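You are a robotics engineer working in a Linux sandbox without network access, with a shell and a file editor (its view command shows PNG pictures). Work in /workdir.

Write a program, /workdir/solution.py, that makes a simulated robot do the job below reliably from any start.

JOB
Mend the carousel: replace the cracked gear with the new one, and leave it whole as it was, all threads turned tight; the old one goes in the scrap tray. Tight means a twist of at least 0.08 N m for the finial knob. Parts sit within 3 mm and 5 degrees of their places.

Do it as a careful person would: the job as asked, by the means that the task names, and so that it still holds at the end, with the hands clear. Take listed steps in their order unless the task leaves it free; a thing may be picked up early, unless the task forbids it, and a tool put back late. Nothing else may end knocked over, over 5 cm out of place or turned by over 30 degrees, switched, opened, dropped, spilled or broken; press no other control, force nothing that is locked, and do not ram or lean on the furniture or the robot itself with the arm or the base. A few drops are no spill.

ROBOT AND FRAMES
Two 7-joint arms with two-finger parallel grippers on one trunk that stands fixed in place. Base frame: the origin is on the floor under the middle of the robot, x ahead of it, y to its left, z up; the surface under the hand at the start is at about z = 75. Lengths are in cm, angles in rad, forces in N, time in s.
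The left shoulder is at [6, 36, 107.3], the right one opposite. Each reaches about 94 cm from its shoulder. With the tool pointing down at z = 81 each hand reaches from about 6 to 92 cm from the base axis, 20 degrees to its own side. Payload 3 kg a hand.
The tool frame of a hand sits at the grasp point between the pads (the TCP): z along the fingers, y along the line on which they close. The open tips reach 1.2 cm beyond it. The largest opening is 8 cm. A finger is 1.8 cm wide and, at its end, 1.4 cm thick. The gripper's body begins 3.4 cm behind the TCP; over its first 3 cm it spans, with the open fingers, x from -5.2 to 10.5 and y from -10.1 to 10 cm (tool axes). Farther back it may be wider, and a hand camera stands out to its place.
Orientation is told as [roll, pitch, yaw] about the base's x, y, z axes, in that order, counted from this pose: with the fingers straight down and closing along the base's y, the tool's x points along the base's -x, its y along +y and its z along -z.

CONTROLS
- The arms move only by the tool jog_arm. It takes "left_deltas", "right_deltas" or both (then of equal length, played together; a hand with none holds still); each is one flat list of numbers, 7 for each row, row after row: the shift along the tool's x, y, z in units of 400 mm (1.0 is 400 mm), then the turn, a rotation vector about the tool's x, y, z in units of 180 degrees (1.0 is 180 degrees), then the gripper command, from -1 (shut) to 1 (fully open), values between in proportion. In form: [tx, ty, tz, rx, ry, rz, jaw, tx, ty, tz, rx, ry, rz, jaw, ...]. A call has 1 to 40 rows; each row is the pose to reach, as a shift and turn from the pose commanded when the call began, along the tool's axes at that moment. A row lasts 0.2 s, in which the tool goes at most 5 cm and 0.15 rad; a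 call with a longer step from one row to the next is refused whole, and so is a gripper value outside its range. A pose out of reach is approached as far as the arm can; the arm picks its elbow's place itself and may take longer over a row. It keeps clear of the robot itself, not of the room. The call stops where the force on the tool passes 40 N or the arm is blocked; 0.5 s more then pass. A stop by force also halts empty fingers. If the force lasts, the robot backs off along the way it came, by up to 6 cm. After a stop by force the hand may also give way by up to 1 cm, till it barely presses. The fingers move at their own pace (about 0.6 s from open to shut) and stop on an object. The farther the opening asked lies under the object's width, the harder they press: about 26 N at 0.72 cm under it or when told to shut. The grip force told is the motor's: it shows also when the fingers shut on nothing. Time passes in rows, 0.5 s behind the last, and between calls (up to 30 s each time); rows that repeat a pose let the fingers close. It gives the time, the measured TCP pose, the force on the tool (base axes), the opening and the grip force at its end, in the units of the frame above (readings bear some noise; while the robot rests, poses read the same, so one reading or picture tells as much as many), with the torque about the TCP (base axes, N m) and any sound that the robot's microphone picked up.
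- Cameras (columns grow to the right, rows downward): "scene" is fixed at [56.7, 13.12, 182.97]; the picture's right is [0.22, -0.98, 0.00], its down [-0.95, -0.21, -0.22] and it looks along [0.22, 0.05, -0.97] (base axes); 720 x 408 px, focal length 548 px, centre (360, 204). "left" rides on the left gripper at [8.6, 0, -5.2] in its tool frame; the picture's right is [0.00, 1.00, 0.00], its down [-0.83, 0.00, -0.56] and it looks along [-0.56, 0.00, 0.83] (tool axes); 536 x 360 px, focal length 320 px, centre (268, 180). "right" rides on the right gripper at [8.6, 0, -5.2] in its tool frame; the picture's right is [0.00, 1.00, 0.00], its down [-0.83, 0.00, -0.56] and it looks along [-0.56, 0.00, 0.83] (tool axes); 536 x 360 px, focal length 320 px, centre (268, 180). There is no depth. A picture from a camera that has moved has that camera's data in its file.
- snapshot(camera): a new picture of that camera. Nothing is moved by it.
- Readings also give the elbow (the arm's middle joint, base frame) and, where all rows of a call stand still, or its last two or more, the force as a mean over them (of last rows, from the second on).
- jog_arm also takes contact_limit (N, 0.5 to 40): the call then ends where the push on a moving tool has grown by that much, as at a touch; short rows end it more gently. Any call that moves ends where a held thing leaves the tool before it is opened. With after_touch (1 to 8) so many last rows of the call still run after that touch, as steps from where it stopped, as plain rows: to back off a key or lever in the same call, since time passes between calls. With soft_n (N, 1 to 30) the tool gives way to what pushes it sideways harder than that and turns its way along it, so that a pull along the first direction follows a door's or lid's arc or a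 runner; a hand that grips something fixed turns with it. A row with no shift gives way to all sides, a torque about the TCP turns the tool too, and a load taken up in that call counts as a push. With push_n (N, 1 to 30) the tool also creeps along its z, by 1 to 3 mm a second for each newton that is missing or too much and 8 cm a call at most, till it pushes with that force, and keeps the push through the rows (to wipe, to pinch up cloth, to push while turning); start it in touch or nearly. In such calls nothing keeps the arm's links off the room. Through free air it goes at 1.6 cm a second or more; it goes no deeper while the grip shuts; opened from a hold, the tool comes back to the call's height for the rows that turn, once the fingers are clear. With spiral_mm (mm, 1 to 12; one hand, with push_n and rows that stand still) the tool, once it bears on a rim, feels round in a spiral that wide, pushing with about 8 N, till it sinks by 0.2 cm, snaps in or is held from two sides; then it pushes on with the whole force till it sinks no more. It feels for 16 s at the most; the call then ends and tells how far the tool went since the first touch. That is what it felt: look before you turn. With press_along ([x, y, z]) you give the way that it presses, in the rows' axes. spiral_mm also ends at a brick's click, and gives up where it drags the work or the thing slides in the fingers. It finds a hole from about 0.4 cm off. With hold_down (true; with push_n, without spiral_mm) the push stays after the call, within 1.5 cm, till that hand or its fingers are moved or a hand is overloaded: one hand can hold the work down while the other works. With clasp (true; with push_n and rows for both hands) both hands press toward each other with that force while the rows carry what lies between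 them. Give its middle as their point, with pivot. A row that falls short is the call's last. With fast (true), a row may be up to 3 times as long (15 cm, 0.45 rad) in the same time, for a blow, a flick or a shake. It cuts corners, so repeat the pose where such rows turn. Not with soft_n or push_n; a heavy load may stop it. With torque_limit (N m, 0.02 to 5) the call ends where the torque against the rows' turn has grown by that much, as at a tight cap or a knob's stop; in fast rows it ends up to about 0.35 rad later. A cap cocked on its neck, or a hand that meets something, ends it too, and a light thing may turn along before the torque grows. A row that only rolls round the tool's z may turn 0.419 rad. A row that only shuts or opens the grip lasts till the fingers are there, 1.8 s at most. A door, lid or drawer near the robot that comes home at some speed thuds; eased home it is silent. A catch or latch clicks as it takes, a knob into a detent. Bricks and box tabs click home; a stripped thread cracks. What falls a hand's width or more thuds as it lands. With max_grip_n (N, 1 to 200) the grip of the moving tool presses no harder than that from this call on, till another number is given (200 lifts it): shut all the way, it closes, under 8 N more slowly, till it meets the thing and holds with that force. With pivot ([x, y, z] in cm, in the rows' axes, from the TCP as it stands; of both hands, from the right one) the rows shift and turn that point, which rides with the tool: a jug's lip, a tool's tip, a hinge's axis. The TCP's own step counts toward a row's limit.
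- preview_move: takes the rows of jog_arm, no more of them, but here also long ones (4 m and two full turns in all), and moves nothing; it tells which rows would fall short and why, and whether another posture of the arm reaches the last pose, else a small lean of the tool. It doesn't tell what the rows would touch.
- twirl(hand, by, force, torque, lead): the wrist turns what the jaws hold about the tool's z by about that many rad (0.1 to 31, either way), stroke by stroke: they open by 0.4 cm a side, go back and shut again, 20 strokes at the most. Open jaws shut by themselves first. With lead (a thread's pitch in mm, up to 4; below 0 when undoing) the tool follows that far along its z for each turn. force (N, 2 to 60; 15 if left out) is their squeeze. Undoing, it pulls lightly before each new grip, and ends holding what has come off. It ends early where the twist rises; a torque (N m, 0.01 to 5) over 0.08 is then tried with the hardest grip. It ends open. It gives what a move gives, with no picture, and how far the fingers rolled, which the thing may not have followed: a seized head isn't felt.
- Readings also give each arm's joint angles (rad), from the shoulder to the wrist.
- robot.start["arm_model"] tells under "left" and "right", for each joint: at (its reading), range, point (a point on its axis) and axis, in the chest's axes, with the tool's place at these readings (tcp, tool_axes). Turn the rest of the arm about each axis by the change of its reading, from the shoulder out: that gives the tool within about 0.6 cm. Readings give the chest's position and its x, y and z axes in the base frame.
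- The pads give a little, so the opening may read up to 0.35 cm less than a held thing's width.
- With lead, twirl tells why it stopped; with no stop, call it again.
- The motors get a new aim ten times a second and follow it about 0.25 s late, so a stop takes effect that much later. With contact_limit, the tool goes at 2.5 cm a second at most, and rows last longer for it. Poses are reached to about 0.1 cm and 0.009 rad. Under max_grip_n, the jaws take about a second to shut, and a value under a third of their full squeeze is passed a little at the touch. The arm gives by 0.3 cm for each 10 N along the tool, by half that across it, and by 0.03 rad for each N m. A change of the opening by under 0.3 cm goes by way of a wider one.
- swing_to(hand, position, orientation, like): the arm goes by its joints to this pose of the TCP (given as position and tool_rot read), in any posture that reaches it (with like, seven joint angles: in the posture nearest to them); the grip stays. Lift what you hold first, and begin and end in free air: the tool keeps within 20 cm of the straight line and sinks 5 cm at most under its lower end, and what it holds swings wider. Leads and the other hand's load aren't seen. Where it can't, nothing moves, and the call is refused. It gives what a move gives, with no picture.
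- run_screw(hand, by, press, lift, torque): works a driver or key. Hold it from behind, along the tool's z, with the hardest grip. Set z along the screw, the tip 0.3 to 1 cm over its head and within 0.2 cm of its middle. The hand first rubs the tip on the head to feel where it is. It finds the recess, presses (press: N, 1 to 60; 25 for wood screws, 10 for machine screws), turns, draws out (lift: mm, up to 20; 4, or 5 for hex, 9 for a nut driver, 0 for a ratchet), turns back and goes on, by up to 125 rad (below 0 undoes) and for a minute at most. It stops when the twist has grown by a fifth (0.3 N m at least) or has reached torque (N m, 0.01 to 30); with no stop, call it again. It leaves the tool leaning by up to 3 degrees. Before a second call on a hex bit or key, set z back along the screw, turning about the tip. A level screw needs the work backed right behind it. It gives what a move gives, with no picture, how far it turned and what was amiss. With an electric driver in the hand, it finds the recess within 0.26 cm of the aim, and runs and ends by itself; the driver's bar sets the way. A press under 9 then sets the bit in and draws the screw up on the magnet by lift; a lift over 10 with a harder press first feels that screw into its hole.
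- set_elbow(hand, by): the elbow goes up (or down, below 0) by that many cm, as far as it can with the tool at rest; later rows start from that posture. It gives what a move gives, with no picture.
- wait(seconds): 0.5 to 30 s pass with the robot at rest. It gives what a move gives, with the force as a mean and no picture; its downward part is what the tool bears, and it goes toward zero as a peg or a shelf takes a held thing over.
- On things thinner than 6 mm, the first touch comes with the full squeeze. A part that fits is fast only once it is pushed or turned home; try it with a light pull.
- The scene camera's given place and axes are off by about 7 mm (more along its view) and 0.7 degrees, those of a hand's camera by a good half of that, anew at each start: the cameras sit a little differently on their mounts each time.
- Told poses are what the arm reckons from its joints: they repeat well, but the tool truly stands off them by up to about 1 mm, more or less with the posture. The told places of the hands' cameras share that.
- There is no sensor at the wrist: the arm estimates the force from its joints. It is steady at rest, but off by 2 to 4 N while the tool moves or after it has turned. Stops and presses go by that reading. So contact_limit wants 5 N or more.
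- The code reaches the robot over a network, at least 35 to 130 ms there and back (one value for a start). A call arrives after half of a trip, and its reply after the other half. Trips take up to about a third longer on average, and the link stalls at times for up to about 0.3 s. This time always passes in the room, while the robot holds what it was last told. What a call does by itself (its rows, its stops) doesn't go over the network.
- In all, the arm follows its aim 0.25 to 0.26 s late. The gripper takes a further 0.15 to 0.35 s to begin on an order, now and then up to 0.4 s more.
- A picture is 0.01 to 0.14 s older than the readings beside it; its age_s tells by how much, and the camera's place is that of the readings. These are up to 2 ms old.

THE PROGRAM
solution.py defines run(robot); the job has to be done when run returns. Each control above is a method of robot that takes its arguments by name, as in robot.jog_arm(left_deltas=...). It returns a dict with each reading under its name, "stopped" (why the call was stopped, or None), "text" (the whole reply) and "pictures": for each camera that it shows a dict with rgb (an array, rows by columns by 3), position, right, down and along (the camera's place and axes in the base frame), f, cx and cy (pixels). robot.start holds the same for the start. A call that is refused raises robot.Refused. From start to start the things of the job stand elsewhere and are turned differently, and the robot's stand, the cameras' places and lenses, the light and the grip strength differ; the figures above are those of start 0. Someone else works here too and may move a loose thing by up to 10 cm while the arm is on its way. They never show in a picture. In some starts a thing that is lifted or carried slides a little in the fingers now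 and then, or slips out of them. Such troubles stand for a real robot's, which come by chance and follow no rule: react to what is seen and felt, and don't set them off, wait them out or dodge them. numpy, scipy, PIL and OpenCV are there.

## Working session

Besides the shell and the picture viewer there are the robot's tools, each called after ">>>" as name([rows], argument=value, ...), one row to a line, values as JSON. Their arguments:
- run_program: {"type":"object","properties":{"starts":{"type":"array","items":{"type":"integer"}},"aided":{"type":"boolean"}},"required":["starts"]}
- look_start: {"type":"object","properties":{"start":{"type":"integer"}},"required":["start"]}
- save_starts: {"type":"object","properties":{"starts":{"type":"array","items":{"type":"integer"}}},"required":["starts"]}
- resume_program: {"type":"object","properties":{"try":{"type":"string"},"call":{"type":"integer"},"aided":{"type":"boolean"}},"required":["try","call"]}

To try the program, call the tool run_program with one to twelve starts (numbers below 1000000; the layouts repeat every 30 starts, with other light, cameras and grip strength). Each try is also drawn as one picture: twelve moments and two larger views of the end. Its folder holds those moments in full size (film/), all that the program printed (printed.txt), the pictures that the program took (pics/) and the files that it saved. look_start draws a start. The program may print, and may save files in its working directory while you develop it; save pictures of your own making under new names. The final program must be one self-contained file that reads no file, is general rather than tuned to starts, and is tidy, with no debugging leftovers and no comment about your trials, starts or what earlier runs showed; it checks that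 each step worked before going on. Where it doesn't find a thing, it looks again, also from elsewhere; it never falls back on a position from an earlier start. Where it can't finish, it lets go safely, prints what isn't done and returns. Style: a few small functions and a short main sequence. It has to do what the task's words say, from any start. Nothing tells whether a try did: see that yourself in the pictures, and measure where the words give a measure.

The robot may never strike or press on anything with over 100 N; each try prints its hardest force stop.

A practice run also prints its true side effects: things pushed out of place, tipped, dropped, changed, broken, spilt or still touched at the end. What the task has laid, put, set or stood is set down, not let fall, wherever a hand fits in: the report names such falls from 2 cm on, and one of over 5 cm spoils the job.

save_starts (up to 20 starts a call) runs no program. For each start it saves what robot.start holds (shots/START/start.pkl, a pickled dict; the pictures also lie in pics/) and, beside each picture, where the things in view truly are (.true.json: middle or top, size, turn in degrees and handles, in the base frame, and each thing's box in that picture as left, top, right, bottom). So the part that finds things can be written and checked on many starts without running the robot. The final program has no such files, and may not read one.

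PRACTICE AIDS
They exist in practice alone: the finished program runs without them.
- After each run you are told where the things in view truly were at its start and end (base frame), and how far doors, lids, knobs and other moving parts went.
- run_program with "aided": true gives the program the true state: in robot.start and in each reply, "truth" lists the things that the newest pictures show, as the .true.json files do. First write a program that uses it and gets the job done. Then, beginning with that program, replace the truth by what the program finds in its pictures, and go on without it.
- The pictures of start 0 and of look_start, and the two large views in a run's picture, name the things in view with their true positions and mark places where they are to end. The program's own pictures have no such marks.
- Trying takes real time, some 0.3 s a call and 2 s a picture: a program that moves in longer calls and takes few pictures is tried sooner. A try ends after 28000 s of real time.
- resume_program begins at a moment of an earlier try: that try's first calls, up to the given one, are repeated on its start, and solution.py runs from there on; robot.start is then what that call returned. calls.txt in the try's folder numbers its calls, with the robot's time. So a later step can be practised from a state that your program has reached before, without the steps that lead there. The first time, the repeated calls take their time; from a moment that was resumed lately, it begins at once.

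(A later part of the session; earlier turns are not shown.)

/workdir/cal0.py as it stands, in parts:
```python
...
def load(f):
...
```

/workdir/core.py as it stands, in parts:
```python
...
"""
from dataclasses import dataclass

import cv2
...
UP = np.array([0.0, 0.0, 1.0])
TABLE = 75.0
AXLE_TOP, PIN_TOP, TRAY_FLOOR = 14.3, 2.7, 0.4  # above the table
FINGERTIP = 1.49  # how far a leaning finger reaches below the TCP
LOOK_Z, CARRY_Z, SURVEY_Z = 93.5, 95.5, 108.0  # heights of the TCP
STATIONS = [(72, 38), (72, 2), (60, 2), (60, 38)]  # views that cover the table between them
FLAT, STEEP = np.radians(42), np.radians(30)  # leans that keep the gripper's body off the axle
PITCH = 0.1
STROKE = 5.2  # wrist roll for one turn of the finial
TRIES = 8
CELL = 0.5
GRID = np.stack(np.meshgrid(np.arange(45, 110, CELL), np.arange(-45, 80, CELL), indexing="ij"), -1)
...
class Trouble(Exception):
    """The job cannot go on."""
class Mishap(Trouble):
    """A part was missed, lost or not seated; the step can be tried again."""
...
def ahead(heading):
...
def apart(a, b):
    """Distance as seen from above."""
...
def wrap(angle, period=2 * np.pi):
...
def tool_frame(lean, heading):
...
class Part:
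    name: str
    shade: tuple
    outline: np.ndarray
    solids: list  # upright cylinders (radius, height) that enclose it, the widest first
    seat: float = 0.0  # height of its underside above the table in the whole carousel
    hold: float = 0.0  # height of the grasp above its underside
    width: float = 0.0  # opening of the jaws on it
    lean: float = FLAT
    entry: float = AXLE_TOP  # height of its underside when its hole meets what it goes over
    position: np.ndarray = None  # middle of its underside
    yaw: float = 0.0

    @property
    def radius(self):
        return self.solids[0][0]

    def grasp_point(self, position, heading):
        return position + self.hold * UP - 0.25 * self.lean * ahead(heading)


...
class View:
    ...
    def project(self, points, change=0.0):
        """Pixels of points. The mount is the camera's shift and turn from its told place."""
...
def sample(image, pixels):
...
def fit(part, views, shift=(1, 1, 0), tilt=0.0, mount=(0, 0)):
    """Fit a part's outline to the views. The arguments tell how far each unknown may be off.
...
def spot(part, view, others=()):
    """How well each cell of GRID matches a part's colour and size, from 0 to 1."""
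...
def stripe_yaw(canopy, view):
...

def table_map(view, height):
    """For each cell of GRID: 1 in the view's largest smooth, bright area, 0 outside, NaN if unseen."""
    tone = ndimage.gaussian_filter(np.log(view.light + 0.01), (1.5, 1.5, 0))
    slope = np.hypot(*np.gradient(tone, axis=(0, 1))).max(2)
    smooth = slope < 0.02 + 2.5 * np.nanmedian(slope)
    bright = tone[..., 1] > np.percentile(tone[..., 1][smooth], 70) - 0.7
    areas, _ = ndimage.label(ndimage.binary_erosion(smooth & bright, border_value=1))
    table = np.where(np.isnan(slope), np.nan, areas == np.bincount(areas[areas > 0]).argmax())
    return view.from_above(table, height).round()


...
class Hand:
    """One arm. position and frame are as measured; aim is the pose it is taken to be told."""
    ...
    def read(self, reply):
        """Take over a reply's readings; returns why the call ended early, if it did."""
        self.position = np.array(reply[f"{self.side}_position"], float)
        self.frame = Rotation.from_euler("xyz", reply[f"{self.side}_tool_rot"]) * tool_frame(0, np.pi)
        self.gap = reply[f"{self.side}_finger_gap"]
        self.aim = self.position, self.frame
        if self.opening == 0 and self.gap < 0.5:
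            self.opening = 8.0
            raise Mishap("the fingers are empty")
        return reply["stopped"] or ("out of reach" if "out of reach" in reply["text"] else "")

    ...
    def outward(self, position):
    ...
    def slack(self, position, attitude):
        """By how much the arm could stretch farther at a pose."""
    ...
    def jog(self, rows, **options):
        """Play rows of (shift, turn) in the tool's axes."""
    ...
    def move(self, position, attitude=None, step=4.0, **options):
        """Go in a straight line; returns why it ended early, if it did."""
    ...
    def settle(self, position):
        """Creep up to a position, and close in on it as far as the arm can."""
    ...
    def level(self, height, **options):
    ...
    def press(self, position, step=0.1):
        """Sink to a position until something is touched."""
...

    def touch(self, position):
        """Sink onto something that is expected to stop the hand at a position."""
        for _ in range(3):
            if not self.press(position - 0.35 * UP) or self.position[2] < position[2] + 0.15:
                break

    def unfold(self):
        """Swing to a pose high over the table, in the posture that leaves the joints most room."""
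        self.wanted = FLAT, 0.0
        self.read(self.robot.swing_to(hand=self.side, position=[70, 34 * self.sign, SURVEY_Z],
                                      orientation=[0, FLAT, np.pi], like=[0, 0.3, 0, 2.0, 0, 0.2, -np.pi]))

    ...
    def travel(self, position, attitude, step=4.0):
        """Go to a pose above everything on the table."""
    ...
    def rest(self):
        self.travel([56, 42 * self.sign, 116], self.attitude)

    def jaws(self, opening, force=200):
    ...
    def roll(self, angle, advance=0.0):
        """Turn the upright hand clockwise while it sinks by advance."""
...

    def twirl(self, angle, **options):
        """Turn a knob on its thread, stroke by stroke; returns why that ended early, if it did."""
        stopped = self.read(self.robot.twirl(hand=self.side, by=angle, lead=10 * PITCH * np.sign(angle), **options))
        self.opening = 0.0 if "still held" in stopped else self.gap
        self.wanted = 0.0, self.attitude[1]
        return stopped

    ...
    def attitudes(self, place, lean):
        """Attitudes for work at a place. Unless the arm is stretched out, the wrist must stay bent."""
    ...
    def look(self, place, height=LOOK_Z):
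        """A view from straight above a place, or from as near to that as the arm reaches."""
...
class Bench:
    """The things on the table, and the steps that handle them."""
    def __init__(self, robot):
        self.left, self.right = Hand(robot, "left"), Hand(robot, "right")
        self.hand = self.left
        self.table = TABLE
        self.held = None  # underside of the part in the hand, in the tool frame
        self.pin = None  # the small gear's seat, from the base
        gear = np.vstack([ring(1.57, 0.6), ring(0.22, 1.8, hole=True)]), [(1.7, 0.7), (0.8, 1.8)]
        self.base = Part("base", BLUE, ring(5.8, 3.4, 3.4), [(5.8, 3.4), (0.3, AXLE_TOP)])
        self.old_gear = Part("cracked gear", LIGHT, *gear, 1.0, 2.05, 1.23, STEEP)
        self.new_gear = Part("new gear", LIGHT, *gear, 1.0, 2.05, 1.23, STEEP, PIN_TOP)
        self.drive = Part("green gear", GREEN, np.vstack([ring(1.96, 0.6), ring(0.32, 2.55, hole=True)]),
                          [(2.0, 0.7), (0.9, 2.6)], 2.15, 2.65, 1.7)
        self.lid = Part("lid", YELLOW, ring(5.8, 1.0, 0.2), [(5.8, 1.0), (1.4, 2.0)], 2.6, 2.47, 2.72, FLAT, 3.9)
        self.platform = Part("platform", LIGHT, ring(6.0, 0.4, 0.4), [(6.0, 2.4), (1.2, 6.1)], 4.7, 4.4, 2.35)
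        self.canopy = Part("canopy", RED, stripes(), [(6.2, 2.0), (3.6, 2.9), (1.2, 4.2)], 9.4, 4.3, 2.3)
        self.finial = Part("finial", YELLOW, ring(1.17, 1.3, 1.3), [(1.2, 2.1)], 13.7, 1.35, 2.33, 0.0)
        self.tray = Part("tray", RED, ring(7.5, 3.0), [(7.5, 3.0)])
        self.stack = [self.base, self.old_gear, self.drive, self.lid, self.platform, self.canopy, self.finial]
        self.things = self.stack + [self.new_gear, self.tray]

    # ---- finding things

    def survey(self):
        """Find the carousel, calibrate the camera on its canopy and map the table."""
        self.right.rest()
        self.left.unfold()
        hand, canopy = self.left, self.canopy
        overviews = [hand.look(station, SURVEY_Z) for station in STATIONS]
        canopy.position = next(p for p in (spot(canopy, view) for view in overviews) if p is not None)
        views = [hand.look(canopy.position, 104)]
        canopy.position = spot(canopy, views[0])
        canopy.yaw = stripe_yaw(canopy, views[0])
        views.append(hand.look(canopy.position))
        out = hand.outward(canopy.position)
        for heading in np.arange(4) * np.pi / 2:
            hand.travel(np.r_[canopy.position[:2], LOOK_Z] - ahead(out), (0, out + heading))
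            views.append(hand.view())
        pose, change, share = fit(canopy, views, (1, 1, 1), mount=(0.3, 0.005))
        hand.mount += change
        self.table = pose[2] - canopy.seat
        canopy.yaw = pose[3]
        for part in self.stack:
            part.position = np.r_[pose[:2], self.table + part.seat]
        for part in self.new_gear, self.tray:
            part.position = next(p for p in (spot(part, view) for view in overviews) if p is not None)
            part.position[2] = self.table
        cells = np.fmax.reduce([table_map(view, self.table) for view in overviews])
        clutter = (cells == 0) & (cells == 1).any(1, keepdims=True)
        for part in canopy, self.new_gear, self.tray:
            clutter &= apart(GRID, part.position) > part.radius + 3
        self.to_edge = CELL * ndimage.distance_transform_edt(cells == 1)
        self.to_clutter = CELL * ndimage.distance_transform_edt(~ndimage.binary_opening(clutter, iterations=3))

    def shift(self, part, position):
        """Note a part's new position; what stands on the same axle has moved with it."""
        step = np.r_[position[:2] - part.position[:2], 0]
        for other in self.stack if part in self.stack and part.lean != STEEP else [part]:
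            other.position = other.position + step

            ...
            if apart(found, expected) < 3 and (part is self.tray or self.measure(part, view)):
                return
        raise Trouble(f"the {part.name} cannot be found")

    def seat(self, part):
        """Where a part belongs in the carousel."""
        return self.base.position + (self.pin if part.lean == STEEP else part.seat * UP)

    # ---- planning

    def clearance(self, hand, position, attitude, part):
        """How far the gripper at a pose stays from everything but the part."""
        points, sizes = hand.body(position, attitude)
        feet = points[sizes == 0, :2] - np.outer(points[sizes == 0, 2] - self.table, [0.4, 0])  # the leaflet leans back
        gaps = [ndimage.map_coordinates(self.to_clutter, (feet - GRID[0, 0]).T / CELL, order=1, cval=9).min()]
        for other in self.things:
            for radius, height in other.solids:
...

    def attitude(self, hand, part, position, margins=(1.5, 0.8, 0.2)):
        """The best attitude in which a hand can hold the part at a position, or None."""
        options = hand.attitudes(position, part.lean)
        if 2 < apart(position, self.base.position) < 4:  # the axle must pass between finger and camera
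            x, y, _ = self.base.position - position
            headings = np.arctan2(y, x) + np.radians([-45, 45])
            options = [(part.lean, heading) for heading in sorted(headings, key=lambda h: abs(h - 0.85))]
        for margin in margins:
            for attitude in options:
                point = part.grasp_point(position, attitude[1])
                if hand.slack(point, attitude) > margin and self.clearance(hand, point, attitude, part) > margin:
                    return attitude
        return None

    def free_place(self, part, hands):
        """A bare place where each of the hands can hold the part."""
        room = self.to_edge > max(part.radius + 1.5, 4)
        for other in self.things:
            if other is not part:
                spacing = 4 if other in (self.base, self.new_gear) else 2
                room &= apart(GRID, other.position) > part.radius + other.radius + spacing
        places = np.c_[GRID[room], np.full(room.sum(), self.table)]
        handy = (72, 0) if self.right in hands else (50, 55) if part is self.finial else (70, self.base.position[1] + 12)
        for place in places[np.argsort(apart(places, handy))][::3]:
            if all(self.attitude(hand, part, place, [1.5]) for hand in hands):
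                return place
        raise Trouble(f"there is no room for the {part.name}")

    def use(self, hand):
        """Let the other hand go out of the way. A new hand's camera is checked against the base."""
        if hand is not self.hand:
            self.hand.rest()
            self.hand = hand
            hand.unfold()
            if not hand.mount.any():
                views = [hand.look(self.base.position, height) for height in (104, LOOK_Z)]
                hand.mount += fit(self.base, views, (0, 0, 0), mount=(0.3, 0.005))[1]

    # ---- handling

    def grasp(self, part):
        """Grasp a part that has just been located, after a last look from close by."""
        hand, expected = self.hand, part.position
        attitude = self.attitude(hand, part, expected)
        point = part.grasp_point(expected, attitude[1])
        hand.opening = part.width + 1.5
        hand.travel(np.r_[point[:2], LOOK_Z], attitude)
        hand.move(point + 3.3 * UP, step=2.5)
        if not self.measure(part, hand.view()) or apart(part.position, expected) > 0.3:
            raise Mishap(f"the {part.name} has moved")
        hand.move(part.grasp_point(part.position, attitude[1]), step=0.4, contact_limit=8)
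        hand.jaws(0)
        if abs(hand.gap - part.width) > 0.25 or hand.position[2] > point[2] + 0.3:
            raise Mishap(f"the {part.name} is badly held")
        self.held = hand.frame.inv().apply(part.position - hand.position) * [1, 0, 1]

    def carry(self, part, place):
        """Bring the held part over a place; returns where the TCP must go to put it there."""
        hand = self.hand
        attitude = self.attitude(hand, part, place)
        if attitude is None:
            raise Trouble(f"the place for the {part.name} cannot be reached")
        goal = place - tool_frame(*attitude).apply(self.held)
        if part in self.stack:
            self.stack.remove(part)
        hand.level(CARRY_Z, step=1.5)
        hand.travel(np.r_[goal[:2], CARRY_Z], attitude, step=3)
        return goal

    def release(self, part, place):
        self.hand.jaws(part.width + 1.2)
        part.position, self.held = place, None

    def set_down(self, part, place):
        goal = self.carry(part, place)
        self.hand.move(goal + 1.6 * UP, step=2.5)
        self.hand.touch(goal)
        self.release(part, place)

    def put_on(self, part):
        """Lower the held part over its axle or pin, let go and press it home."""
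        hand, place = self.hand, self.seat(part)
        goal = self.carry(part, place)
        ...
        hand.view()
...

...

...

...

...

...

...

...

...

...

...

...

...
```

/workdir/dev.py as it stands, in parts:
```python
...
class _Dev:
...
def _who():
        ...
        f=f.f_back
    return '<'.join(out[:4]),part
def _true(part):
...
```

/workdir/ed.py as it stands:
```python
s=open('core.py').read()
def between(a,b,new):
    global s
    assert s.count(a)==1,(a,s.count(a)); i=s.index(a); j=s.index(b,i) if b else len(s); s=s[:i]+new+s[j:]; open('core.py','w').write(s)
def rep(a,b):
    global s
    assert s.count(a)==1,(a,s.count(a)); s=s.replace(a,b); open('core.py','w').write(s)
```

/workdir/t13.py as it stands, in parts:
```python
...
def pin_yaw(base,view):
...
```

View /workdir/pics/a.png

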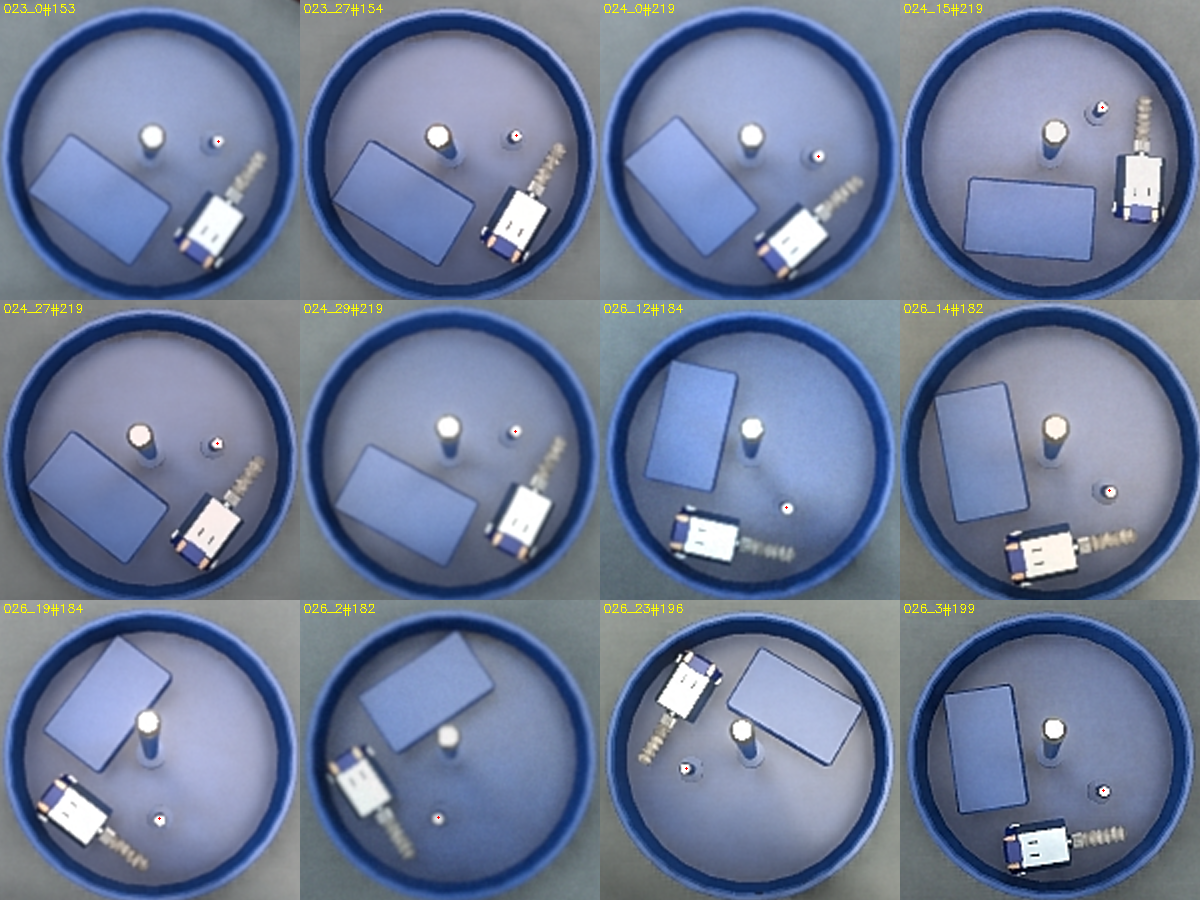

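```bash
cd /workdir && cp core.py core_v2b.py && python3 - <<'E'
from ed import *
rep('from dataclasses import dataclass\n','from contextlib import suppress\nfrom dataclasses import dataclass\n')
rep('''FINGERTIP = 1.49''','''PIN_OFFSET = 2.7  # from the axle
FINGERTIP = 1.49''')
rep('''def table_map(view, height):''','''def pin_yaw(base, view):
    """Direction from the axle to the bright top of the small gear's pin."""
    angles = np.linspace(0, 2 * np.pi, 360, endpoint=False)
    light = sample(view.light[..., 0], view.project(base.position + PIN_TOP * UP + PIN_OFFSET * ahead(angles)))
    return np.angle(np.nansum((2 * light - np.nanmax(light) - np.nanmedian(light)).clip(0) * np.exp(1j * angles)))


def table_map(view, height):''')
rep('''    position: np.ndarray = None  # middle of its underside
    yaw: float = 0.0
''','''    position: np.ndarray = None  # middle of its underside
    yaw: float = 0.0  # direction of the canopy's stripes or the base's pin
    turned: float = 0.0  # by how much the hands have turned it
''')
rep('''        if self.opening == 0 and self.gap < 0.5:
            self.opening = 8.0
''','''        if self.opening == 0 and self.gap < 0.8:
            self.opening = 2.5
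''')
between('    def touch(self, position):','    def unfold(self):','''    def touch(self, position):
        """Sink onto something that should stop the hand at a position; returns how much higher it does."""
        if self.position[2] > position[2] + 2:
            self.press(position + UP, step=0.45)
        for _ in range(3):
            if not self.press(position - 0.5 * UP) or self.position[2] < position[2] + 0.15:
                break
        return self.position[2] - position[2]

''')
rep('self.travel([56, 42 * self.sign, 116], self.attitude)','self.travel([52, 44 * self.sign, 116], self.attitude)')
rep('''    def twirl(self, angle, **options):''','''    def face(self, turn):
        """Roll the upright hand to a heading, counted from the arm's own."""
        self.roll(self.attitude[1] - self.outward(self.position) - turn)

    def twirl(self, angle, **options):''')
rep('''        self.held = None  # underside of the part in the hand, in the tool frame
        self.pin = None  # the small gear's seat, from the base
''','''        self.on_table = np.ones(GRID.shape[:2], bool)
        self.load = None  # the part in the hand
        self.grip = None  # the middle of its underside in the tool frame, and the heading it was taken in
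''')
between('''        self.things = self.stack + [self.new_gear, self.tray]''','    # ---- planning','''        self.things = self.stack + [self.new_gear, self.tray]
        for part in self.things:
            part.position = (TABLE + part.seat * (part in self.stack)) * UP

    @property
    def top(self):
        """The part by which the carousel is seen from above."""
        return [part for part in self.stack if part.radius > 5][-1]

    def seat(self, part):
        """Where a part belongs in the carousel."""
        return self.base.position + part.seat * UP + (part.lean == STEEP) * PIN_OFFSET * ahead(self.base.yaw)

    # ---- finding things

    def shift(self, part, position):
        """Note a part's new position; what stands on the same axle has moved with it."""
        step = np.r_[position[:2] - part.position[:2], 0]
        for other in self.stack if part in self.stack and part.lean != STEEP else [part]:
            other.position = other.position + step

    def likeness(self, part, view):
        """How much each cell of the table looks like a part, leaving out the other known things."""
        others = [other for other in self.things if apart(other.position, view.origin) < 40
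                  and apart(other.position, part.position) > max(other.radius, part.radius)]
        return spot(part, view, others) * self.on_table

    def sightings(self, part, view, near):
        """Places in a view that look like a part, the nearest first."""
        score = self.likeness(part, view) - 1e-3 * apart(GRID, near)
        places = GRID[(score > 0.45) & (score == ndimage.maximum_filter(score, 13))]
        return places[np.argsort(apart(places, near))]

    def measure(self, part, view):
        """Refine a part's position by its outline in a close view; tells whether it is there."""
        if part is self.canopy:
            part.yaw = stripe_yaw(part, view)
        pose, _, share = fit(part, [view])
        if share > 0.4:
            self.shift(part, pose)
            part.yaw = pin_yaw(part, view) if part is self.base else pose[3]
        return share > 0.4

    def confirm(self, part, place):
        """Look straight down on a place; tells whether the part is there."""
        last, view = part.position, self.hand.look(place)
        for found in self.sightings(part, view, place)[:1]:
            self.shift(part, found)
            if apart(found, place) < 3 and (part is self.tray or self.measure(part, view)):
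                return True
        self.shift(part, last)
        return False

    def locate(self, part):
        """Look for a part where it was, then from higher up, then all over the table."""
        if self.confirm(part, part.position):
            return
        for station in [part.position] + [s for s in STATIONS if self.hand is self.left or s[1] < 20]:
            places = self.sightings(part, self.hand.look(station, SURVEY_Z), part.position)
            if any(self.confirm(part, place) for place in places[:3]):
                return
        raise Trouble(f"the {part.name} cannot be found")

    def calibrate(self):
        """Fit the camera's mount and the table's height to views of the canopy from all sides."""
        hand, canopy = self.hand, self.canopy
        views = [hand.look(canopy.position, height) for height in (104, LOOK_Z)]
        out = hand.outward(canopy.position)
        for turn in np.radians([0, 270, 180, 90]):
            hand.travel(np.r_[canopy.position[:2], LOOK_Z] - ahead(out), (0, out + turn))
            views.append(hand.view())
        pose, change, _ = fit(canopy, views, (1, 1, 1), mount=(0.3, 0.005))
        hand.mount += change
        self.table = pose[2] - canopy.seat
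        self.shift(canopy, pose)
        for part in self.things:
            part.position = part.position + (self.table - TABLE) * UP

    def map_table(self, views):
        """Note for each cell how far it is from the edge of the bare table, and from tall things."""
        cells = np.fmax.reduce([table_map(view, self.table) for view in views])
        strange = (cells != 1) & (apart(GRID, self.base.position) > 9) & (apart(GRID, self.tray.position) > 10.5)
        self.on_table = ~ndimage.binary_opening(strange, np.ones((13, 13)), border_value=1)
        clutter = strange & (cells == 0) & (cells == 1).any(1, keepdims=True)
        self.to_clutter = CELL * ndimage.distance_transform_edt(self.on_table | ~clutter)
        self.to_edge = CELL * ndimage.distance_transform_edt(cells == 1)

    def survey(self):
        self.right.rest()
        self.left.unfold()
        views = [self.hand.look(station, SURVEY_Z) for station in STATIONS]
        for part in self.canopy, self.tray, self.new_gear:
            score = sum(self.likeness(part, view).clip(0) ** 2 for view in views)
            self.shift(part, GRID.reshape(-1, 2)[score.argmax()])
            self.locate(part)
            if part is self.canopy:
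                self.calibrate()
            elif part is self.tray:
                self.map_table(views)

''')
between('    def attitude(self, hand, part, position','    def use(self, hand):','''    def attitude(self, hand, part, position, margins=(1.5, 0.8, 0.2)):
        """The best attitude in which a hand can hold the part at a position, or None."""
        options = hand.attitudes(position, part.lean)
        if apart(position, self.seat(part)) < 1:
            if part.lean == STEEP:  # the axle must pass between finger and camera
                headings = wrap(self.base.yaw + np.pi) + np.radians([-45, 45])
                options = [(part.lean, heading) for heading in sorted(headings, key=lambda h: abs(h - 0.85))]
            elif part is self.load and part.lean == FLAT:  # turn it back as it was
                options.sort(key=lambda option: abs(option[1] - self.grip[1] + part.turned))
                margins = margins[1:]
        for margin in margins:
            for attitude in options:
                point = part.grasp_point(position, attitude[1])
                if hand.slack(point, attitude) > margin and self.clearance(hand, point, attitude, part) > margin:
                    return attitude
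        return None

    def free_place(self, part, hands):
        """A bare place where each of the hands can hold the part."""
        room = self.to_edge > max(part.radius + 1.5, 5.5)
        for other in self.things:
            if other is not part:
                spacing = 4 if other in (self.base, self.new_gear) else 2
                room &= apart(GRID, other.position) > part.radius + other.radius + spacing
        places = np.c_[GRID[room], np.full(room.sum(), self.table)]
        handy = (72, 0) if self.right in hands else (50, 55) if part is self.finial else (70, self.base.position[1] + 12)
        for place in places[np.argsort(apart(places, handy))][::3]:
            if all(self.attitude(hand, part, place, [1.5]) for hand in hands):
                return place
        raise Trouble(f"there is no room for the {part.name}")

    def hands_for(self, part, target):
        """The hand that can take a part where it lies, and the one that can bring it to the target."""
        far = target is self.tray and not self.attitude(self.left, part, target.position, [0.8])
        hands = (self.right, self.left) if far else (self.left, self.right)
        for hand in [self.left] if part in self.stack else hands:
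            if self.attitude(hand, part, part.position):
                return hand, hands[0]
        raise Trouble(f"no hand reaches the {part.name}")

''')
between('    # ---- handling',None,'''    # ---- handling

    def grasp(self, part, landmark):
        """Grasp a part that has just been located, after a last look from close by."""
        hand, expected = self.hand, part.position
        attitude = self.attitude(hand, part, expected)
        point = part.grasp_point(expected, attitude[1])
        hand.opening = part.width + 1.5
        hand.travel(np.r_[point[:2], LOOK_Z], attitude)
        hand.move(point + 3.3 * UP, step=2.5)
        if not self.measure(landmark, hand.view()) or apart(part.position, expected) > 0.3:
            raise Mishap(f"the {part.name} has moved")
        hand.move(part.grasp_point(part.position, attitude[1]), step=0.4, contact_limit=8)
        self.load = part
        hand.jaws(0)
        if abs(hand.gap - part.width) > 0.25 or hand.position[2] > point[2] + 0.3:
            hand.jaws(part.width + 1.5)
            raise Mishap(f"the {part.name} is badly held")
        self.grip = hand.frame.inv().apply(part.position - hand.position) * [1, 0, 1], attitude[1]

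    def carry(self, place):
        """Bring the load over a place; returns where the TCP must go to put it there."""
        hand, part = self.hand, self.load
        attitude = self.attitude(hand, part, place)
        if attitude is None:
            raise Trouble(f"the place for the {part.name} cannot be reached")
        if part in self.stack:
            self.stack.remove(part)
        hand.level(CARRY_Z, step=1.5)
        goal = place - tool_frame(*attitude).apply(self.grip[0])
        hand.travel(np.r_[goal[:2], CARRY_Z], attitude, step=3)
        return goal

    def release(self, place):
        part, self.load = self.load, None
        self.hand.jaws(part.width + 1.2)
        part.position = place
        part.turned += self.hand.attitude[1] - self.grip[1]

    def set_down(self, place):
        """Let go of the load at a place, provided that it is felt to stand there."""
        if -0.3 < self.hand.touch(self.carry(place)) < 1.0:
            self.release(place)

    def park(self, *other_hands):
        """Set the load down on the bare table, within reach of this hand and any other that is named."""
        while self.load:
            place = self.free_place(self.load, [self.hand, *other_hands])
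            self.set_down(place)
            if self.load:
                self.to_edge[apart(GRID, place) < self.load.radius + 3] = 0

    def put_on(self):
        """Lower the load over its axle or pin, let go and press it home."""
        hand, part = self.hand, self.load
        goal = self.carry(self.seat(part))
        entry = goal + (part.entry - part.seat) * UP
        hand.move(entry + 1.6 * UP, step=0.45, contact_limit=8)
        hand.settle(entry + 1.0 * UP)
        if hand.press(entry - 0.7 * UP) and hand.position[2] > entry[2] - 0.35:
            down = hand.frame.inv().apply(-UP).tolist()
            hand.jog([np.zeros(6)] * 4, push_n=4, spiral_mm=3, press_along=down)
        goal[:2] = hand.aim[0][:2]
        if not -0.3 < hand.touch(goal) < part.entry - part.seat - 0.2:
            raise Mishap(f"the {part.name} does not go on")
        self.release(self.seat(part))
        self.stack.append(part)
        self.press_home(part, goal)

    def press_home(self, part, goal):
        """Press on a part's hub with the fingertips, and check its height."""
        hand = self.hand
        lift = part.solids[-1][1] + FINGERTIP - part.hold
        hand.level(hand.position[2] + lift + 0.5)
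        hand.jaws(part.width - 0.8)
        if abs(hand.touch(goal + lift * UP)) > 0.25:
            raise Mishap(f"the {part.name} does not go home")

    def recover(self):
        """After a mishap, park the load. One that was lost lies on its seat or somewhere below the hand."""
        hand, part = self.hand, self.load
        if hand.opening == 0:
            self.park()
        elif part:
            hand.jaws(part.width + 1.5)
            below, self.load = np.r_[hand.position[:2], self.table], None
            self.stack = [other for other in self.stack if other is not part]
            part.position = self.seat(part)
            if apart(below, part.position) < 1 and self.measure(part, hand.look(below)):
                self.stack.append(part)
            else:
                part.position = below

    def handle(self, part, action, target=None):
        """Find a target and a part, take the part and do an action with it; begin anew after a mishap."""
        for _ in range(TRIES):
            try:
                self.recover()
                landmark = self.canopy if part is self.finial and part in self.stack else part
                if target:
                    self.locate(target)
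                self.locate(landmark)
                taker, placer = self.hands_for(part, target)
                if taker is self.hand:
                    self.grasp(part, landmark)
                    if taker is placer:
                        return action()
                    self.park(placer)
                self.use(placer if taker is self.hand else taker)
            except Mishap as mishap:
                print(f"Trying again: {mishap}.")
        raise Trouble(f"the {part.name} could not be handled")

    # ---- the finial

    def stroke(self, angle, force=200, press=0.15):
        """Turn the finial clockwise, bearing on it so that the carousel stays put."""
        hand, finial, advance = self.hand, self.finial, PITCH * angle / (2 * np.pi)
        hand.jaws(0, force)
        hand.roll(0, press)
        hand.roll(angle, advance)
        hand.jaws(finial.width + 1.1)
        finial.position = finial.position - advance * UP
        hand.roll(-angle, hand.position[2] - finial.position[2] - finial.hold)

    def unscrew(self):
        if self.finial in self.stack:
            self.hand.jaws(self.finial.width + 1.1)
            self.hand.face(-0.3)
            while self.finial.position[2] < self.table + AXLE_TOP:
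                self.stroke(-STROKE)
            if "come off" not in self.hand.twirl(-20):
                raise Mishap("the finial does not come off")
            self.grip = self.finial.hold * UP, 0.0
        self.park()

    def screw(self):
        """Set the finial on the axle and run it down its thread."""
        hand, finial = self.hand, self.finial
        self.carry(self.seat(finial))
        hand.face(STROKE - 0.3)
        hand.level(LOOK_Z)
        if not self.measure(self.canopy, hand.view()):
            raise Mishap("the carousel has moved")
        tip = self.base.position + AXLE_TOP * UP
        entry = tip - hand.frame.apply(self.grip[0])
        hand.settle(entry + UP)
        if not -0.3 < hand.touch(entry) < 1.0:
            raise Mishap("the finial does not meet the axle")
        finial.position = tip
        for _ in range(5):
            self.stroke(STROKE, force=12)
        if "rose" not in hand.twirl(30, torque=0.05, force=12):
            raise Mishap("the finial does not run down its thread")
        self.load = None
        self.stack.append(finial)

    def tighten(self):
        """Nip the finial until the whole carousel, though pressed on the table, turns along."""
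        hand, canopy = self.hand, self.canopy
        hand.face(0.8)
        self.measure(canopy, hand.view())
        start = canopy.yaw
        for _ in range(6):
            self.stroke(0.2, press=0.3)
            if self.measure(canopy, hand.view()) and wrap(start - canopy.yaw, np.pi / 3) > 0.05:
                return
        if "rose" not in hand.twirl(6, torque=0.1):
            raise Trouble("the finial does not get tight")

    # ---- the steps

    def take_apart(self):
        self.handle(self.finial, self.unscrew)
        for part in self.canopy, self.platform, self.lid, self.drive:
            self.handle(part, self.park)

    def scrap(self):
        self.set_down(self.tray.position + TRAY_FLOOR * UP)
        if self.load:
            raise Mishap("the floor of the tray is not felt")
        self.locate(self.tray)
        self.locate(self.old_gear)
        if apart(self.old_gear.position, self.tray.position) > 4:
            raise Mishap("the cracked gear is not in the tray")

    def remove_gear(self):
        self.locate(self.base)
        self.old_gear.position = self.seat(self.old_gear)
        self.handle(self.old_gear, self.scrap, self.tray)
        self.use(self.left)

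    def rebuild(self):
        for part in self.new_gear, self.drive, self.lid, self.platform, self.canopy:
            self.handle(part, self.put_on, self.top)
        self.handle(self.finial, self.screw, self.canopy)


def run(robot):
    bench = Bench(robot)
    steps = {"finding the things": bench.survey,
             "taking the carousel apart": bench.take_apart,
             "scrapping the cracked gear": bench.remove_gear,
             "rebuilding the carousel with the new gear": bench.rebuild,
             "tightening the finial": bench.tighten}
    try:
        for name in list(steps):
            steps[name]()
            del steps[name]
        print("The carousel is mended.")
    except (Trouble, robot.Refused) as trouble:
        print(f"Stopped because {trouble}. Not done: {', '.join(steps)}.")
    for step in bench.recover, bench.hand.rest:
        with suppress(Trouble, robot.Refused):
            step()
''')
E
python3 -c "import core" && grep -n "_start3" -r /dev/null; grep -n " r " runs/026_start3/printed.txt | cut -c1-150 | head -30; grep -n " r " runs/026_start19/printed.txt | cut -c1-150 | head -12
```

```text
1:#1 t1.8 r move<travel<rest<survey p[ 56.   -42.01 116.  ] F[-0.1 -0.2  0.6] gap 8.0 g0.0 q[-0.  -0.2 -0.1  2.  -0.   1.3 -0.1]  
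159:#170 t317.7 r unfold<use<handle<remove_gear p[ 70.03 -33.95 108.02] F[-0.7  1.1  1.1] gap 8.0 g0.0 q[-0.2  0.1  0.2  2.3 -0.2  0.1 -3. ]  
160:#171 t320.9 r move<travel<look<use p[ 75.53   9.92 103.92] F[-1.2  0.2  0.9] gap 8.0 g0.0 q[ 0.6  0.8  0.1  1.2 -0.9  0.9 -1.8]  
162:#174 t323.5 r move<travel<look<use p[75.47  9.96 93.47] F[-2.1  0.7  0.3] gap 8.0 g0.0 q[ 0.6  0.9  0.1  1.2 -1.   0.8 -1.6]  
165:#177 t325.8 r move<travel<look<locate p[74.8   7.34 93.44] F[-0.8  1.6  0.7] gap 8.0 g0.1 q[ 0.6  0.8  0.1  1.3 -1.   0.7 -1.6]  
168:#180 t329.9 r move<travel<grasp<handle p[78.58  6.39 93.5 ] F[-2.7  1.8  0.9] gap 2.69 g0.1 q[ 0.1  1.   0.6  1.2 -0.7  0.6 -2.8]  
169:#181 t331.7 r move<grasp<handle<remove_gear p[78.66  6.34 81.4 ] F[-2.5  1.8  0.8] gap 2.69 g0.1 q[ 0.2  1.2  0.5  1.1 -0.8  0.4 -2.8]  
172:#184 t335.6 r move<grasp<handle<remove_gear p[78.68  6.57 78.21] F[-1.5 -0.2  2.9] gap 2.69 g0.0 q[ 0.2  1.3  0.5  1.1 -0.8  0.4 -2.8]  
173:#185 t336.9 r jaws<grasp<handle<remove_gear p[78.71  6.54 78.15] F[-1.2  0.4  2.4] gap 1.18 g43.0 q[ 0.2  1.3  0.5  1.1 -0.8  0.4 -2.8]  
174:#186 t340.1 r move<level<carry<set_down p[78.75  6.44 95.45] F[ 0.4 -0.2 -0.3] gap 1.17 g43.2 q[ 0.1  1.   0.6  1.2 -0.7  0.6 -2.9]  
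175:#187 t343.0 r move<travel<carry<set_down p[ 85.66 -20.1   95.43] F[ 0.  -0.9 -1. ] gap 1.17 g43.2 q[ 0.1  0.8  0.2  1.2 -0.7  0.8 -1.9]  
176:#188 t345.2 r move<set_down<scrap<handle p[ 85.65 -20.06  79.11] F[-0.2 -0.3 -0.5] gap 1.17 g42.9 q[ 0.2  1.1  0.1  1.2 -0.8  0.6 -1.8]  
177:#189 t350.1 r move<press<touch<set_down p[ 85.67 -20.02  77.55] F[ 0.4 -0.3  1.4] gap 1.17 g43.2 q[ 0.2  1.1  0.1  1.1 -0.8  0.6 -1.8] STOP stoppe
178:#190 t351.4 r jaws<release<set_down<scrap p[ 85.57 -20.07  77.55] F[ 0.1 -0.3  0.8] gap 2.48 g0.0 q[ 0.2  1.1  0.1  1.1 -0.8  0.6 -1.8]  
179:#191 t353.6 r move<level<rise<look p[ 85.61 -20.1   93.43] F[-0.4 -0.1  0.1] gap 2.48 g0.0 q[ 0.2  0.8  0.1  1.3 -0.7  0.8 -1.9]  
180:#192 t355.8 r move<travel<look<locate p[ 82.36 -17.92  93.55] F[0.2 0.1 0.1] gap 8.0 g0.1 q[ 0.3  0.7 -0.   1.5 -1.   0.7 -1.5]  
183:#195 t360.1 r move<travel<rest<use p[ 55.97 -41.85 115.98] F[ 1.2 -0.2  0. ] gap 8.0 g0.1 q[ 0.1 -0.4 -0.2  2.5 -0.8  0.6 -2. ]  
1:#1 t2.2 r move<travel<rest<survey p[ 55.94 -41.97 116.01] F[0.8 0.8 0.8] gap 8.01 g0.0 q[ 0.1 -0.2 -0.2  2.  -0.   1.3 -0.1]  
178:#189 t355.2 r unfold<use<handle<refit p[ 69.98 -33.97 108.02] F[-1.  -2.4 -2.9] gap 8.01 g0.0 q[-0.1  0.1  0.2  2.3 -0.2  0.1 -2.9]  
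179:#190 t358.4 r move<travel<look<use p[ 75.13   8.78 103.96] F[-1.4 -1.3 -1.8] gap 8.01 g0.1 q[ 0.6  0.7  0.1  1.2 -0.9  0.9 -1.8]  
181:#193 t361.0 r move<travel<look<use p[75.24  8.79 93.69] F[-0.5  0.  -1.6] gap 8.01 g0.0 q[ 0.6  0.9  0.1  1.3 -1.   0.7 -1.6]  
184:#196 t364.2 r move<travel<look<locate p[83.22 -6.   93.44] F[-1.6 -0.1 -2.6] gap 8.01 g0.1 q[ 0.4  0.9  0.   1.2 -0.9  0.7 -1.7]  
187:#199 t368.0 r move<travel<grasp<handle p[86.8  -7.64 93.61] F[-1.6  0.2 -1.7] gap 2.74 g0.0 q[ 0.2  1.   0.3  1.1 -0.7  0.7 -2.4]  
188:#200 t370.0 r move<grasp<handle<refit p[86.82 -7.66 80.44] F[-1.  -0.3 -2. ] gap 2.74 g0.1 q[ 0.2  1.2  0.2  0.9 -0.7  0.6 -2.3]  
191:#203 t373.9 r move<grasp<handle<refit p[86.81 -7.75 77.05] F[-0.1  0.2  2.3] gap 2.75 g0.3 q[ 0.2  1.3  0.2  0.9 -0.7  0.5 -2.3]  
192:#204 t375.3 r jaws<grasp<handle<refit p[86.83 -7.72 77.07] F[-0.6 -0.8  3.5] gap 1.24 g27.0 q[ 0.2  1.3  0.2  0.9 -0.7  0.5 -2.3]  
193:#205 t378.8 r move<level<carry<set_down p[86.85 -7.73 95.5 ] F[0.4 0.1 1.1] gap 1.24 g26.9 q[ 0.2  1.   0.3  1.1 -0.7  0.7 -2.4]  
194:#206 t380.8 r move<travel<carry<set_down p[70.94 -1.44 95.4 ] F[0.  0.7 0.5] gap 1.24 g27.3 q[ 0.5  0.6  0.1  1.5 -0.7  1.  -1.5]  
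195:#207 t383.1 r move<set_down<relay<handle p[70.95 -1.33 78.74] F[ 0.9 -1.5  1.4] gap 1.24 g27.0 q[ 0.5  0.9  0.1  1.4 -0.8  0.8 -1.3]  
```

```bash
cd /workdir && for d in runs/026_*; do echo == $d; grep -E "put_on|HOME" $d/printed.txt | grep -E "press<put_on|touch<put_on|^#[0-9]+ t[0-9.]+ l put_on|HOME" | sed 's/ q\[[^]]*\]//; s/gap.*STOP.*/STOP/; s/move<//; s/<handle//; s/<refit//; s/F\[[^]]*\]//; s/^#[0-9]* t[0-9.]* l //; s/gap.*//' | tr -s ' ' | tr '\n' ' ' | sed 's/HOME \([a-z ]*[-0-9.]*\)/\1\n/g; s/press<touch<put_on/T/g; s/press<put_on/P/g; s/put_on/SPIRAL/g'; done
```

```text
== runs/026_start12
P p[79.96 25.71 79.15]  T p[79.96 25.72 78.09] STOP new gear 0.0
 P p[80.81 28.14 91.34]  P p[80.85 28.14 86.25]  P p[80.84 28.16 80.81]  T p[80.8 28.18 79.87] STOP green gear -0.06
 P p[80.92 28.17 80.77]  T p[80.86 28.2 80.59] STOP T p[80.85 28.16 80.46] STOP T p[80.85 28.16 80.47] STOP lid -0.05
 P p[80.89 28.14 92.98]  P p[80.89 28.18 85.12]  T p[80.9 28.16 84.14] STOP platform 0.07
 P p[81. 28.15 92.97]  P p[80.9 28.13 92.02] STOP T p[80.87 28.12 90.29]  T p[80.97 28.13 88.8 ] STOP canopy 0.03
 == runs/026_start14
P p[74.53 18.44 79.04]  T p[74.53 18.45 78.02] STOP new gear 0.02
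 P p[74.52 21.17 91.28]  P p[74.55 21.16 86.18]  P p[74.58 21.19 80.82]  T p[74.59 21.18 79.76] STOP green gear -0.02
 P p[74.54 21.25 80.6 ]  T p[74.56 21.2 80. ] STOP lid 0.03
 P p[74.56 21.23 93. ]  P p[74.58 21.21 85.07]  T p[74.59 21.21 84.04] STOP platform 0.05
 P p[74.46 21.24 92.83]  P p[74.49 21.18 89.62]  T p[74.53 21.19 88.7 ] STOP canopy 0.05
 == runs/026_start19
P p[76.86 6.26 79.07]  T p[76.87 6.23 78.1 ] STOP new gear 0.01
 P p[78.99 7.68 91.21]  P p[79. 7.67 86.15]  P p[78.99 7.67 80.76]  T p[78.98 7.66 79.74] STOP green gear 0.07
 P p[79.08 7.69 80.61]  T p[78.99 7.67 80.33] STOP T p[78.97 7.66 80.3 ] STOP T p[78.96 7.65 80.28] STOP lid 0.06
 P p[78.98 7.68 92.99]  P p[78.9 7.6 85.04]  T p[78.93 7.69 84.06] STOP platform 0.06
 P p[78.93 7.65 92.87]  P p[78.93 7.68 89.67]  T p[78.95 7.64 88.73] STOP canopy 0.05
 == runs/026_start2
P p[66.23 4.65 79.01]  T p[66.22 4.63 78.05] STOP new gear -0.04
 P p[68.78 4.97 91.79] STOP SPIRAL p[68.73 5.02 85.62]  P p[68.73 5.03 80.77]  T p[68.71 4.98 79.78] STOP green gear -0.07
 P p[68.79 4.93 80.78]  T p[68.72 4.99 80.46] STOP T p[68.74 4.99 80.44] STOP T p[68.76 4.98 80.45] STOP lid -0.11
 P p[68.67 4.96 92.99]  P p[68.68 4.94 85.19]  T p[68.67 4.96 84.16] STOP platform -0.1
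 P p[68.75 4.84 92.87]  P p[68.78 4.86 92.04] STOP T p[68.73 4.91 91.95] STOP T p[68.74 4.88 91.99] STOP T p[68.7 4.89 91.95] STOP canopy -0.05
 == runs/026_start23
P p[78.13 21.28 79.87] STOP SPIRAL p[78. 21.36 78.07] STOP T p[78. 21.36 78.07] STOP new gear -0.02
 P p[80.11 19.43 91.85] STOP SPIRAL p[79.97 19.45 85.68]  P p[80.01 19.5 80.82]  T p[80.01 19.5 79.78] STOP green gear -0.01
 P p[80.02 19.4 80.61]  T p[80.01 19.41 80.45] STOP T p[79.95 19.42 80.26] STOP T p[79.96 19.43 80. ] STOP lid 0.04
 P p[80.02 19.36 93. ]  P p[80. 19.42 85.12]  T p[79.99 19.39 84.12] STOP platform -0.01
 P p[80.17 19.32 92.94]  P p[80.08 19.39 92.01] STOP T p[80.11 19.34 90.3 ]  T p[80.05 19.4 88.75] STOP canopy -0.01
 == runs/026_start3
P p[78.56 6.3 79.16]  T p[78.59 6.3 78.14] STOP new gear -0.04
 P p[79.14 8.84 91.82] STOP SPIRAL p[79.12 8.87 85.68]  P p[79.13 8.9 81.89] STOP T p[79.15 8.91 80.69]  T p[79.14 8.87 79.85] STOP green gear 0.01
 P p[79.27 8.84 80.68]  T p[79.21 8.87 80.07] STOP lid 0.03
 P p[79.17 8.77 93.5 ] STOP SPIRAL p[79.05 8.89 87.98]  P p[79.07 8.84 85.24]  T p[79.06 8.89 84.21] STOP platform -0.02
 P p[79.19 8.85 92.96]  P p[79.18 8.84 89.77]  T p[79.16 8.84 88.8 ] STOP canopy 0.06
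 
```

```bash
cd /workdir && python3 - <<'E'
from ed import *
rep("[(6.2, 2.0), (3.6, 2.9), (1.2, 4.2)], 9.4, 4.3, 2.3)","[(6.2, 2.0), (3.6, 2.9), (1.2, 4.2)], 9.4, 4.3, 2.3, FLAT, 12.8)")
rep("< part.entry - part.seat - 0.2:","< part.entry - part.seat - 0.5:")
rep("        for hand in [self.left] if part in self.stack else hands:\n","        for hand in hands:\n")
rep('''        if part in self.stack:
            self.stack.remove(part)
        hand.level(CARRY_Z''','''        if part in self.stack:
            if part is self.finial:
                self.unscrew()
            self.stack.remove(part)
        hand.level(CARRY_Z''')
between("    def unscrew(self):","    def screw(self):",'''    def unscrew(self):
        """Turn the finial off its thread, and keep hold of it."""
        self.hand.jaws(self.finial.width + 1.1)
        self.hand.face(-0.3)
        while self.finial.position[2] < self.table + AXLE_TOP:
            self.stroke(-STROKE)
        if "come off" not in self.hand.twirl(-20):
            raise Mishap("the finial does not come off")
        self.grip = self.finial.hold * UP, 0.0

''')
rep('''        self.load = None
        self.stack.append(finial)
''','''        self.release(self.seat(finial))
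        self.stack.append(finial)
''')
rep('''        self.handle(self.finial, self.unscrew)
        for part in self.canopy, self.platform, self.lid, self.drive:''','''        for part in self.finial, self.canopy, self.platform, self.lid, self.drive:''')
E
cat >> dev.py <<'E'
_touch=Hand.touch
def _touch2(s,p):
    r=_touch(s,p); print('   TOUCH',_sys._getframe(1).f_code.co_name,round(r,2)); return r
Hand.touch=_touch2
_sight=Bench.sightings
def _sight2(s,part,view,near):
    r=_sight(s,part,view,near); print('   sight',part.name,r[:4].tolist(),'max %.2f'%s.likeness(part,view).max()); return r
Bench.sightings=_sight2
E
python3 - <<'E'
s=open('/workdir/dev.py').read()
s=s.replace("    return '<'.join(out[:4]),part","    return '<'.join(out[:4]),part or (_Dev.bench and _Dev.bench.finial)")
open('/workdir/dev.py','w').write(s)
E
cat core.py dev.py > solution.py; python3 -c "import solution"
```

```text
(no output)
```

>>> run_program(starts=[1,8,2,5], aided=true)

```text
start 1: the program ran to its end; ended at 362 s after 178 calls; force stops 0; side effects: none; picture: runs/029_start1/film.png
truly, at the start (base frame, cm): carousel base middle [84.8, 22.1, 82.2], turned -122.0 degrees; base lid middle [84.8, 22.1, 78.6], turned -122.0 degrees; car platform middle [84.8, 22.1, 82.8], turned -122.0 degrees; striped canopy middle [84.8, 22.1, 86.5], turned -122.0 degrees; new gear middle [71.6, 44.0, 75.9], turned -139.0 degrees; finial knob middle [84.8, 22.1, 89.8], turned -122.0 degrees; scrap tray top [80.1, -1.4, 75.4], turned -72.0 degrees
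truly, at the end (base frame, cm): carousel base middle [85.1, 21.6, 82.2], turned -86.0 degrees; green drive gear middle [70.1, 33.5, 76.3], turned -110.0 degrees; base lid middle [93.1, 48.0, 76.0], turned -135.0 degrees; car platform middle [79.4, 52.4, 78.1], turned -3.0 degrees; striped canopy middle [82.7, 38.1, 77.1], turned -165.0 degrees; new gear middle [71.6, 44.0, 75.9], turned -139.0 degrees; finial knob middle [68.7, 55.8, 76.1], turned -165.0 degrees; cracked gear middle [83.4, 19.6, 76.9], turned -85.0 degrees; scrap tray top [80.1, -1.4, 75.4], turned -72.0 degrees

start 8: the program ran to its end; ended at 2125 s after 883 calls; force stops 0; side effects: none; picture: runs/029_start8/film.png
truly, at the start (base frame, cm): carousel base middle [75.4, 0.6, 82.2], turned -152.0 degrees; base lid middle [75.4, 0.6, 78.6], turned -152.0 degrees; car platform middle [75.4, 0.6, 82.8], turned -152.0 degrees; striped canopy middle [75.4, 0.6, 86.5], turned -152.0 degrees; new gear middle [77.0, 14.1, 75.9], turned 146.0 degrees; finial knob middle [75.4, 0.6, 89.8], turned -152.0 degrees; scrap tray top [74.8, -21.4, 75.4], turned -115.0 degrees; scrap tray middle [74.8, -21.4, 76.5], turned -115.0 degrees
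truly, at the end (base frame, cm): carousel base middle [74.2, -1.0, 82.2], turned -146.0 degrees; base lid middle [74.2, -1.1, 78.6], turned -144.0 degrees; car platform middle [74.2, -1.1, 82.8], turned -144.0 degrees; striped canopy middle [74.3, -1.1, 86.5], turned -144.0 degrees; finial knob middle [74.2, -1.0, 89.8], turned -161.0 degrees; cracked gear middle [75.0, -21.5, 76.3], turned 146.0 degrees; scrap tray top [74.8, -21.4, 75.4], turned -115.0 degrees

start 2: the program ran to its end; ended at 887 s after 430 calls; force stops 0; side effects: none; picture: runs/029_start2/film.png
truly, at the start (base frame, cm): carousel base middle [69.0, 5.4, 82.2], turned -135.0 degrees; base lid middle [69.0, 5.4, 78.6], turned -135.0 degrees; car platform middle [69.0, 5.4, 82.8], turned -135.0 degrees; striped canopy middle [69.0, 5.4, 86.5], turned -135.0 degrees; new gear middle [81.1, 4.2, 75.9], turned -137.0 degrees; finial knob middle [69.0, 5.4, 89.8], turned -135.0 degrees; scrap tray top [73.8, -14.6, 75.4], turned -82.0 degrees; leaflet middle [97.3, 21.9, 88.3], turned -92.0 degrees; scrap tray middle [73.8, -14.6, 76.5], turned -82.0 degrees
truly, at the end (base frame, cm): carousel base middle [68.9, 4.8, 82.2], turned -117.0 degrees; base lid middle [68.9, 4.8, 78.6], turned -118.0 degrees; car platform middle [68.9, 4.8, 82.8], turned -119.0 degrees; striped canopy middle [68.9, 4.8, 86.5], turned -119.0 degrees; finial knob middle [68.9, 4.8, 89.8], turned 133.0 degrees; cracked gear middle [73.5, -14.4, 76.3], turned 85.0 degrees; scrap tray top [73.8, -14.6, 75.4], turned -82.0 degrees

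start 5: the program ran to its end; ended at 762 s after 398 calls; force stops 0; side effects: none; picture: runs/029_start5/film.png
truly, at the start (base frame, cm): carousel base middle [78.7, 18.8, 82.2], turned -96.0 degrees; base lid middle [78.7, 18.8, 78.6], turned -96.0 degrees; car platform middle [78.7, 18.8, 82.8], turned -96.0 degrees; striped canopy middle [78.7, 18.8, 86.5], turned -96.0 degrees; new gear middle [73.1, 31.7, 75.9], turned 76.0 degrees; finial knob middle [78.7, 18.8, 89.8], turned -96.0 degrees; scrap tray top [84.5, -1.7, 75.4], turned -73.0 degrees
truly, at the end (base frame, cm): carousel base middle [78.3, 18.9, 82.2], turned -95.0 degrees; base lid middle [78.2, 19.0, 78.6], turned -93.0 degrees; car platform middle [78.3, 18.9, 82.8], turned -93.0 degrees; striped canopy middle [78.2, 18.9, 86.5], turned -95.0 degrees; finial knob middle [68.4, 55.2, 76.1], turned -145.0 degrees; cracked gear middle [84.5, -1.9, 76.3], turned -153.0 degrees
```

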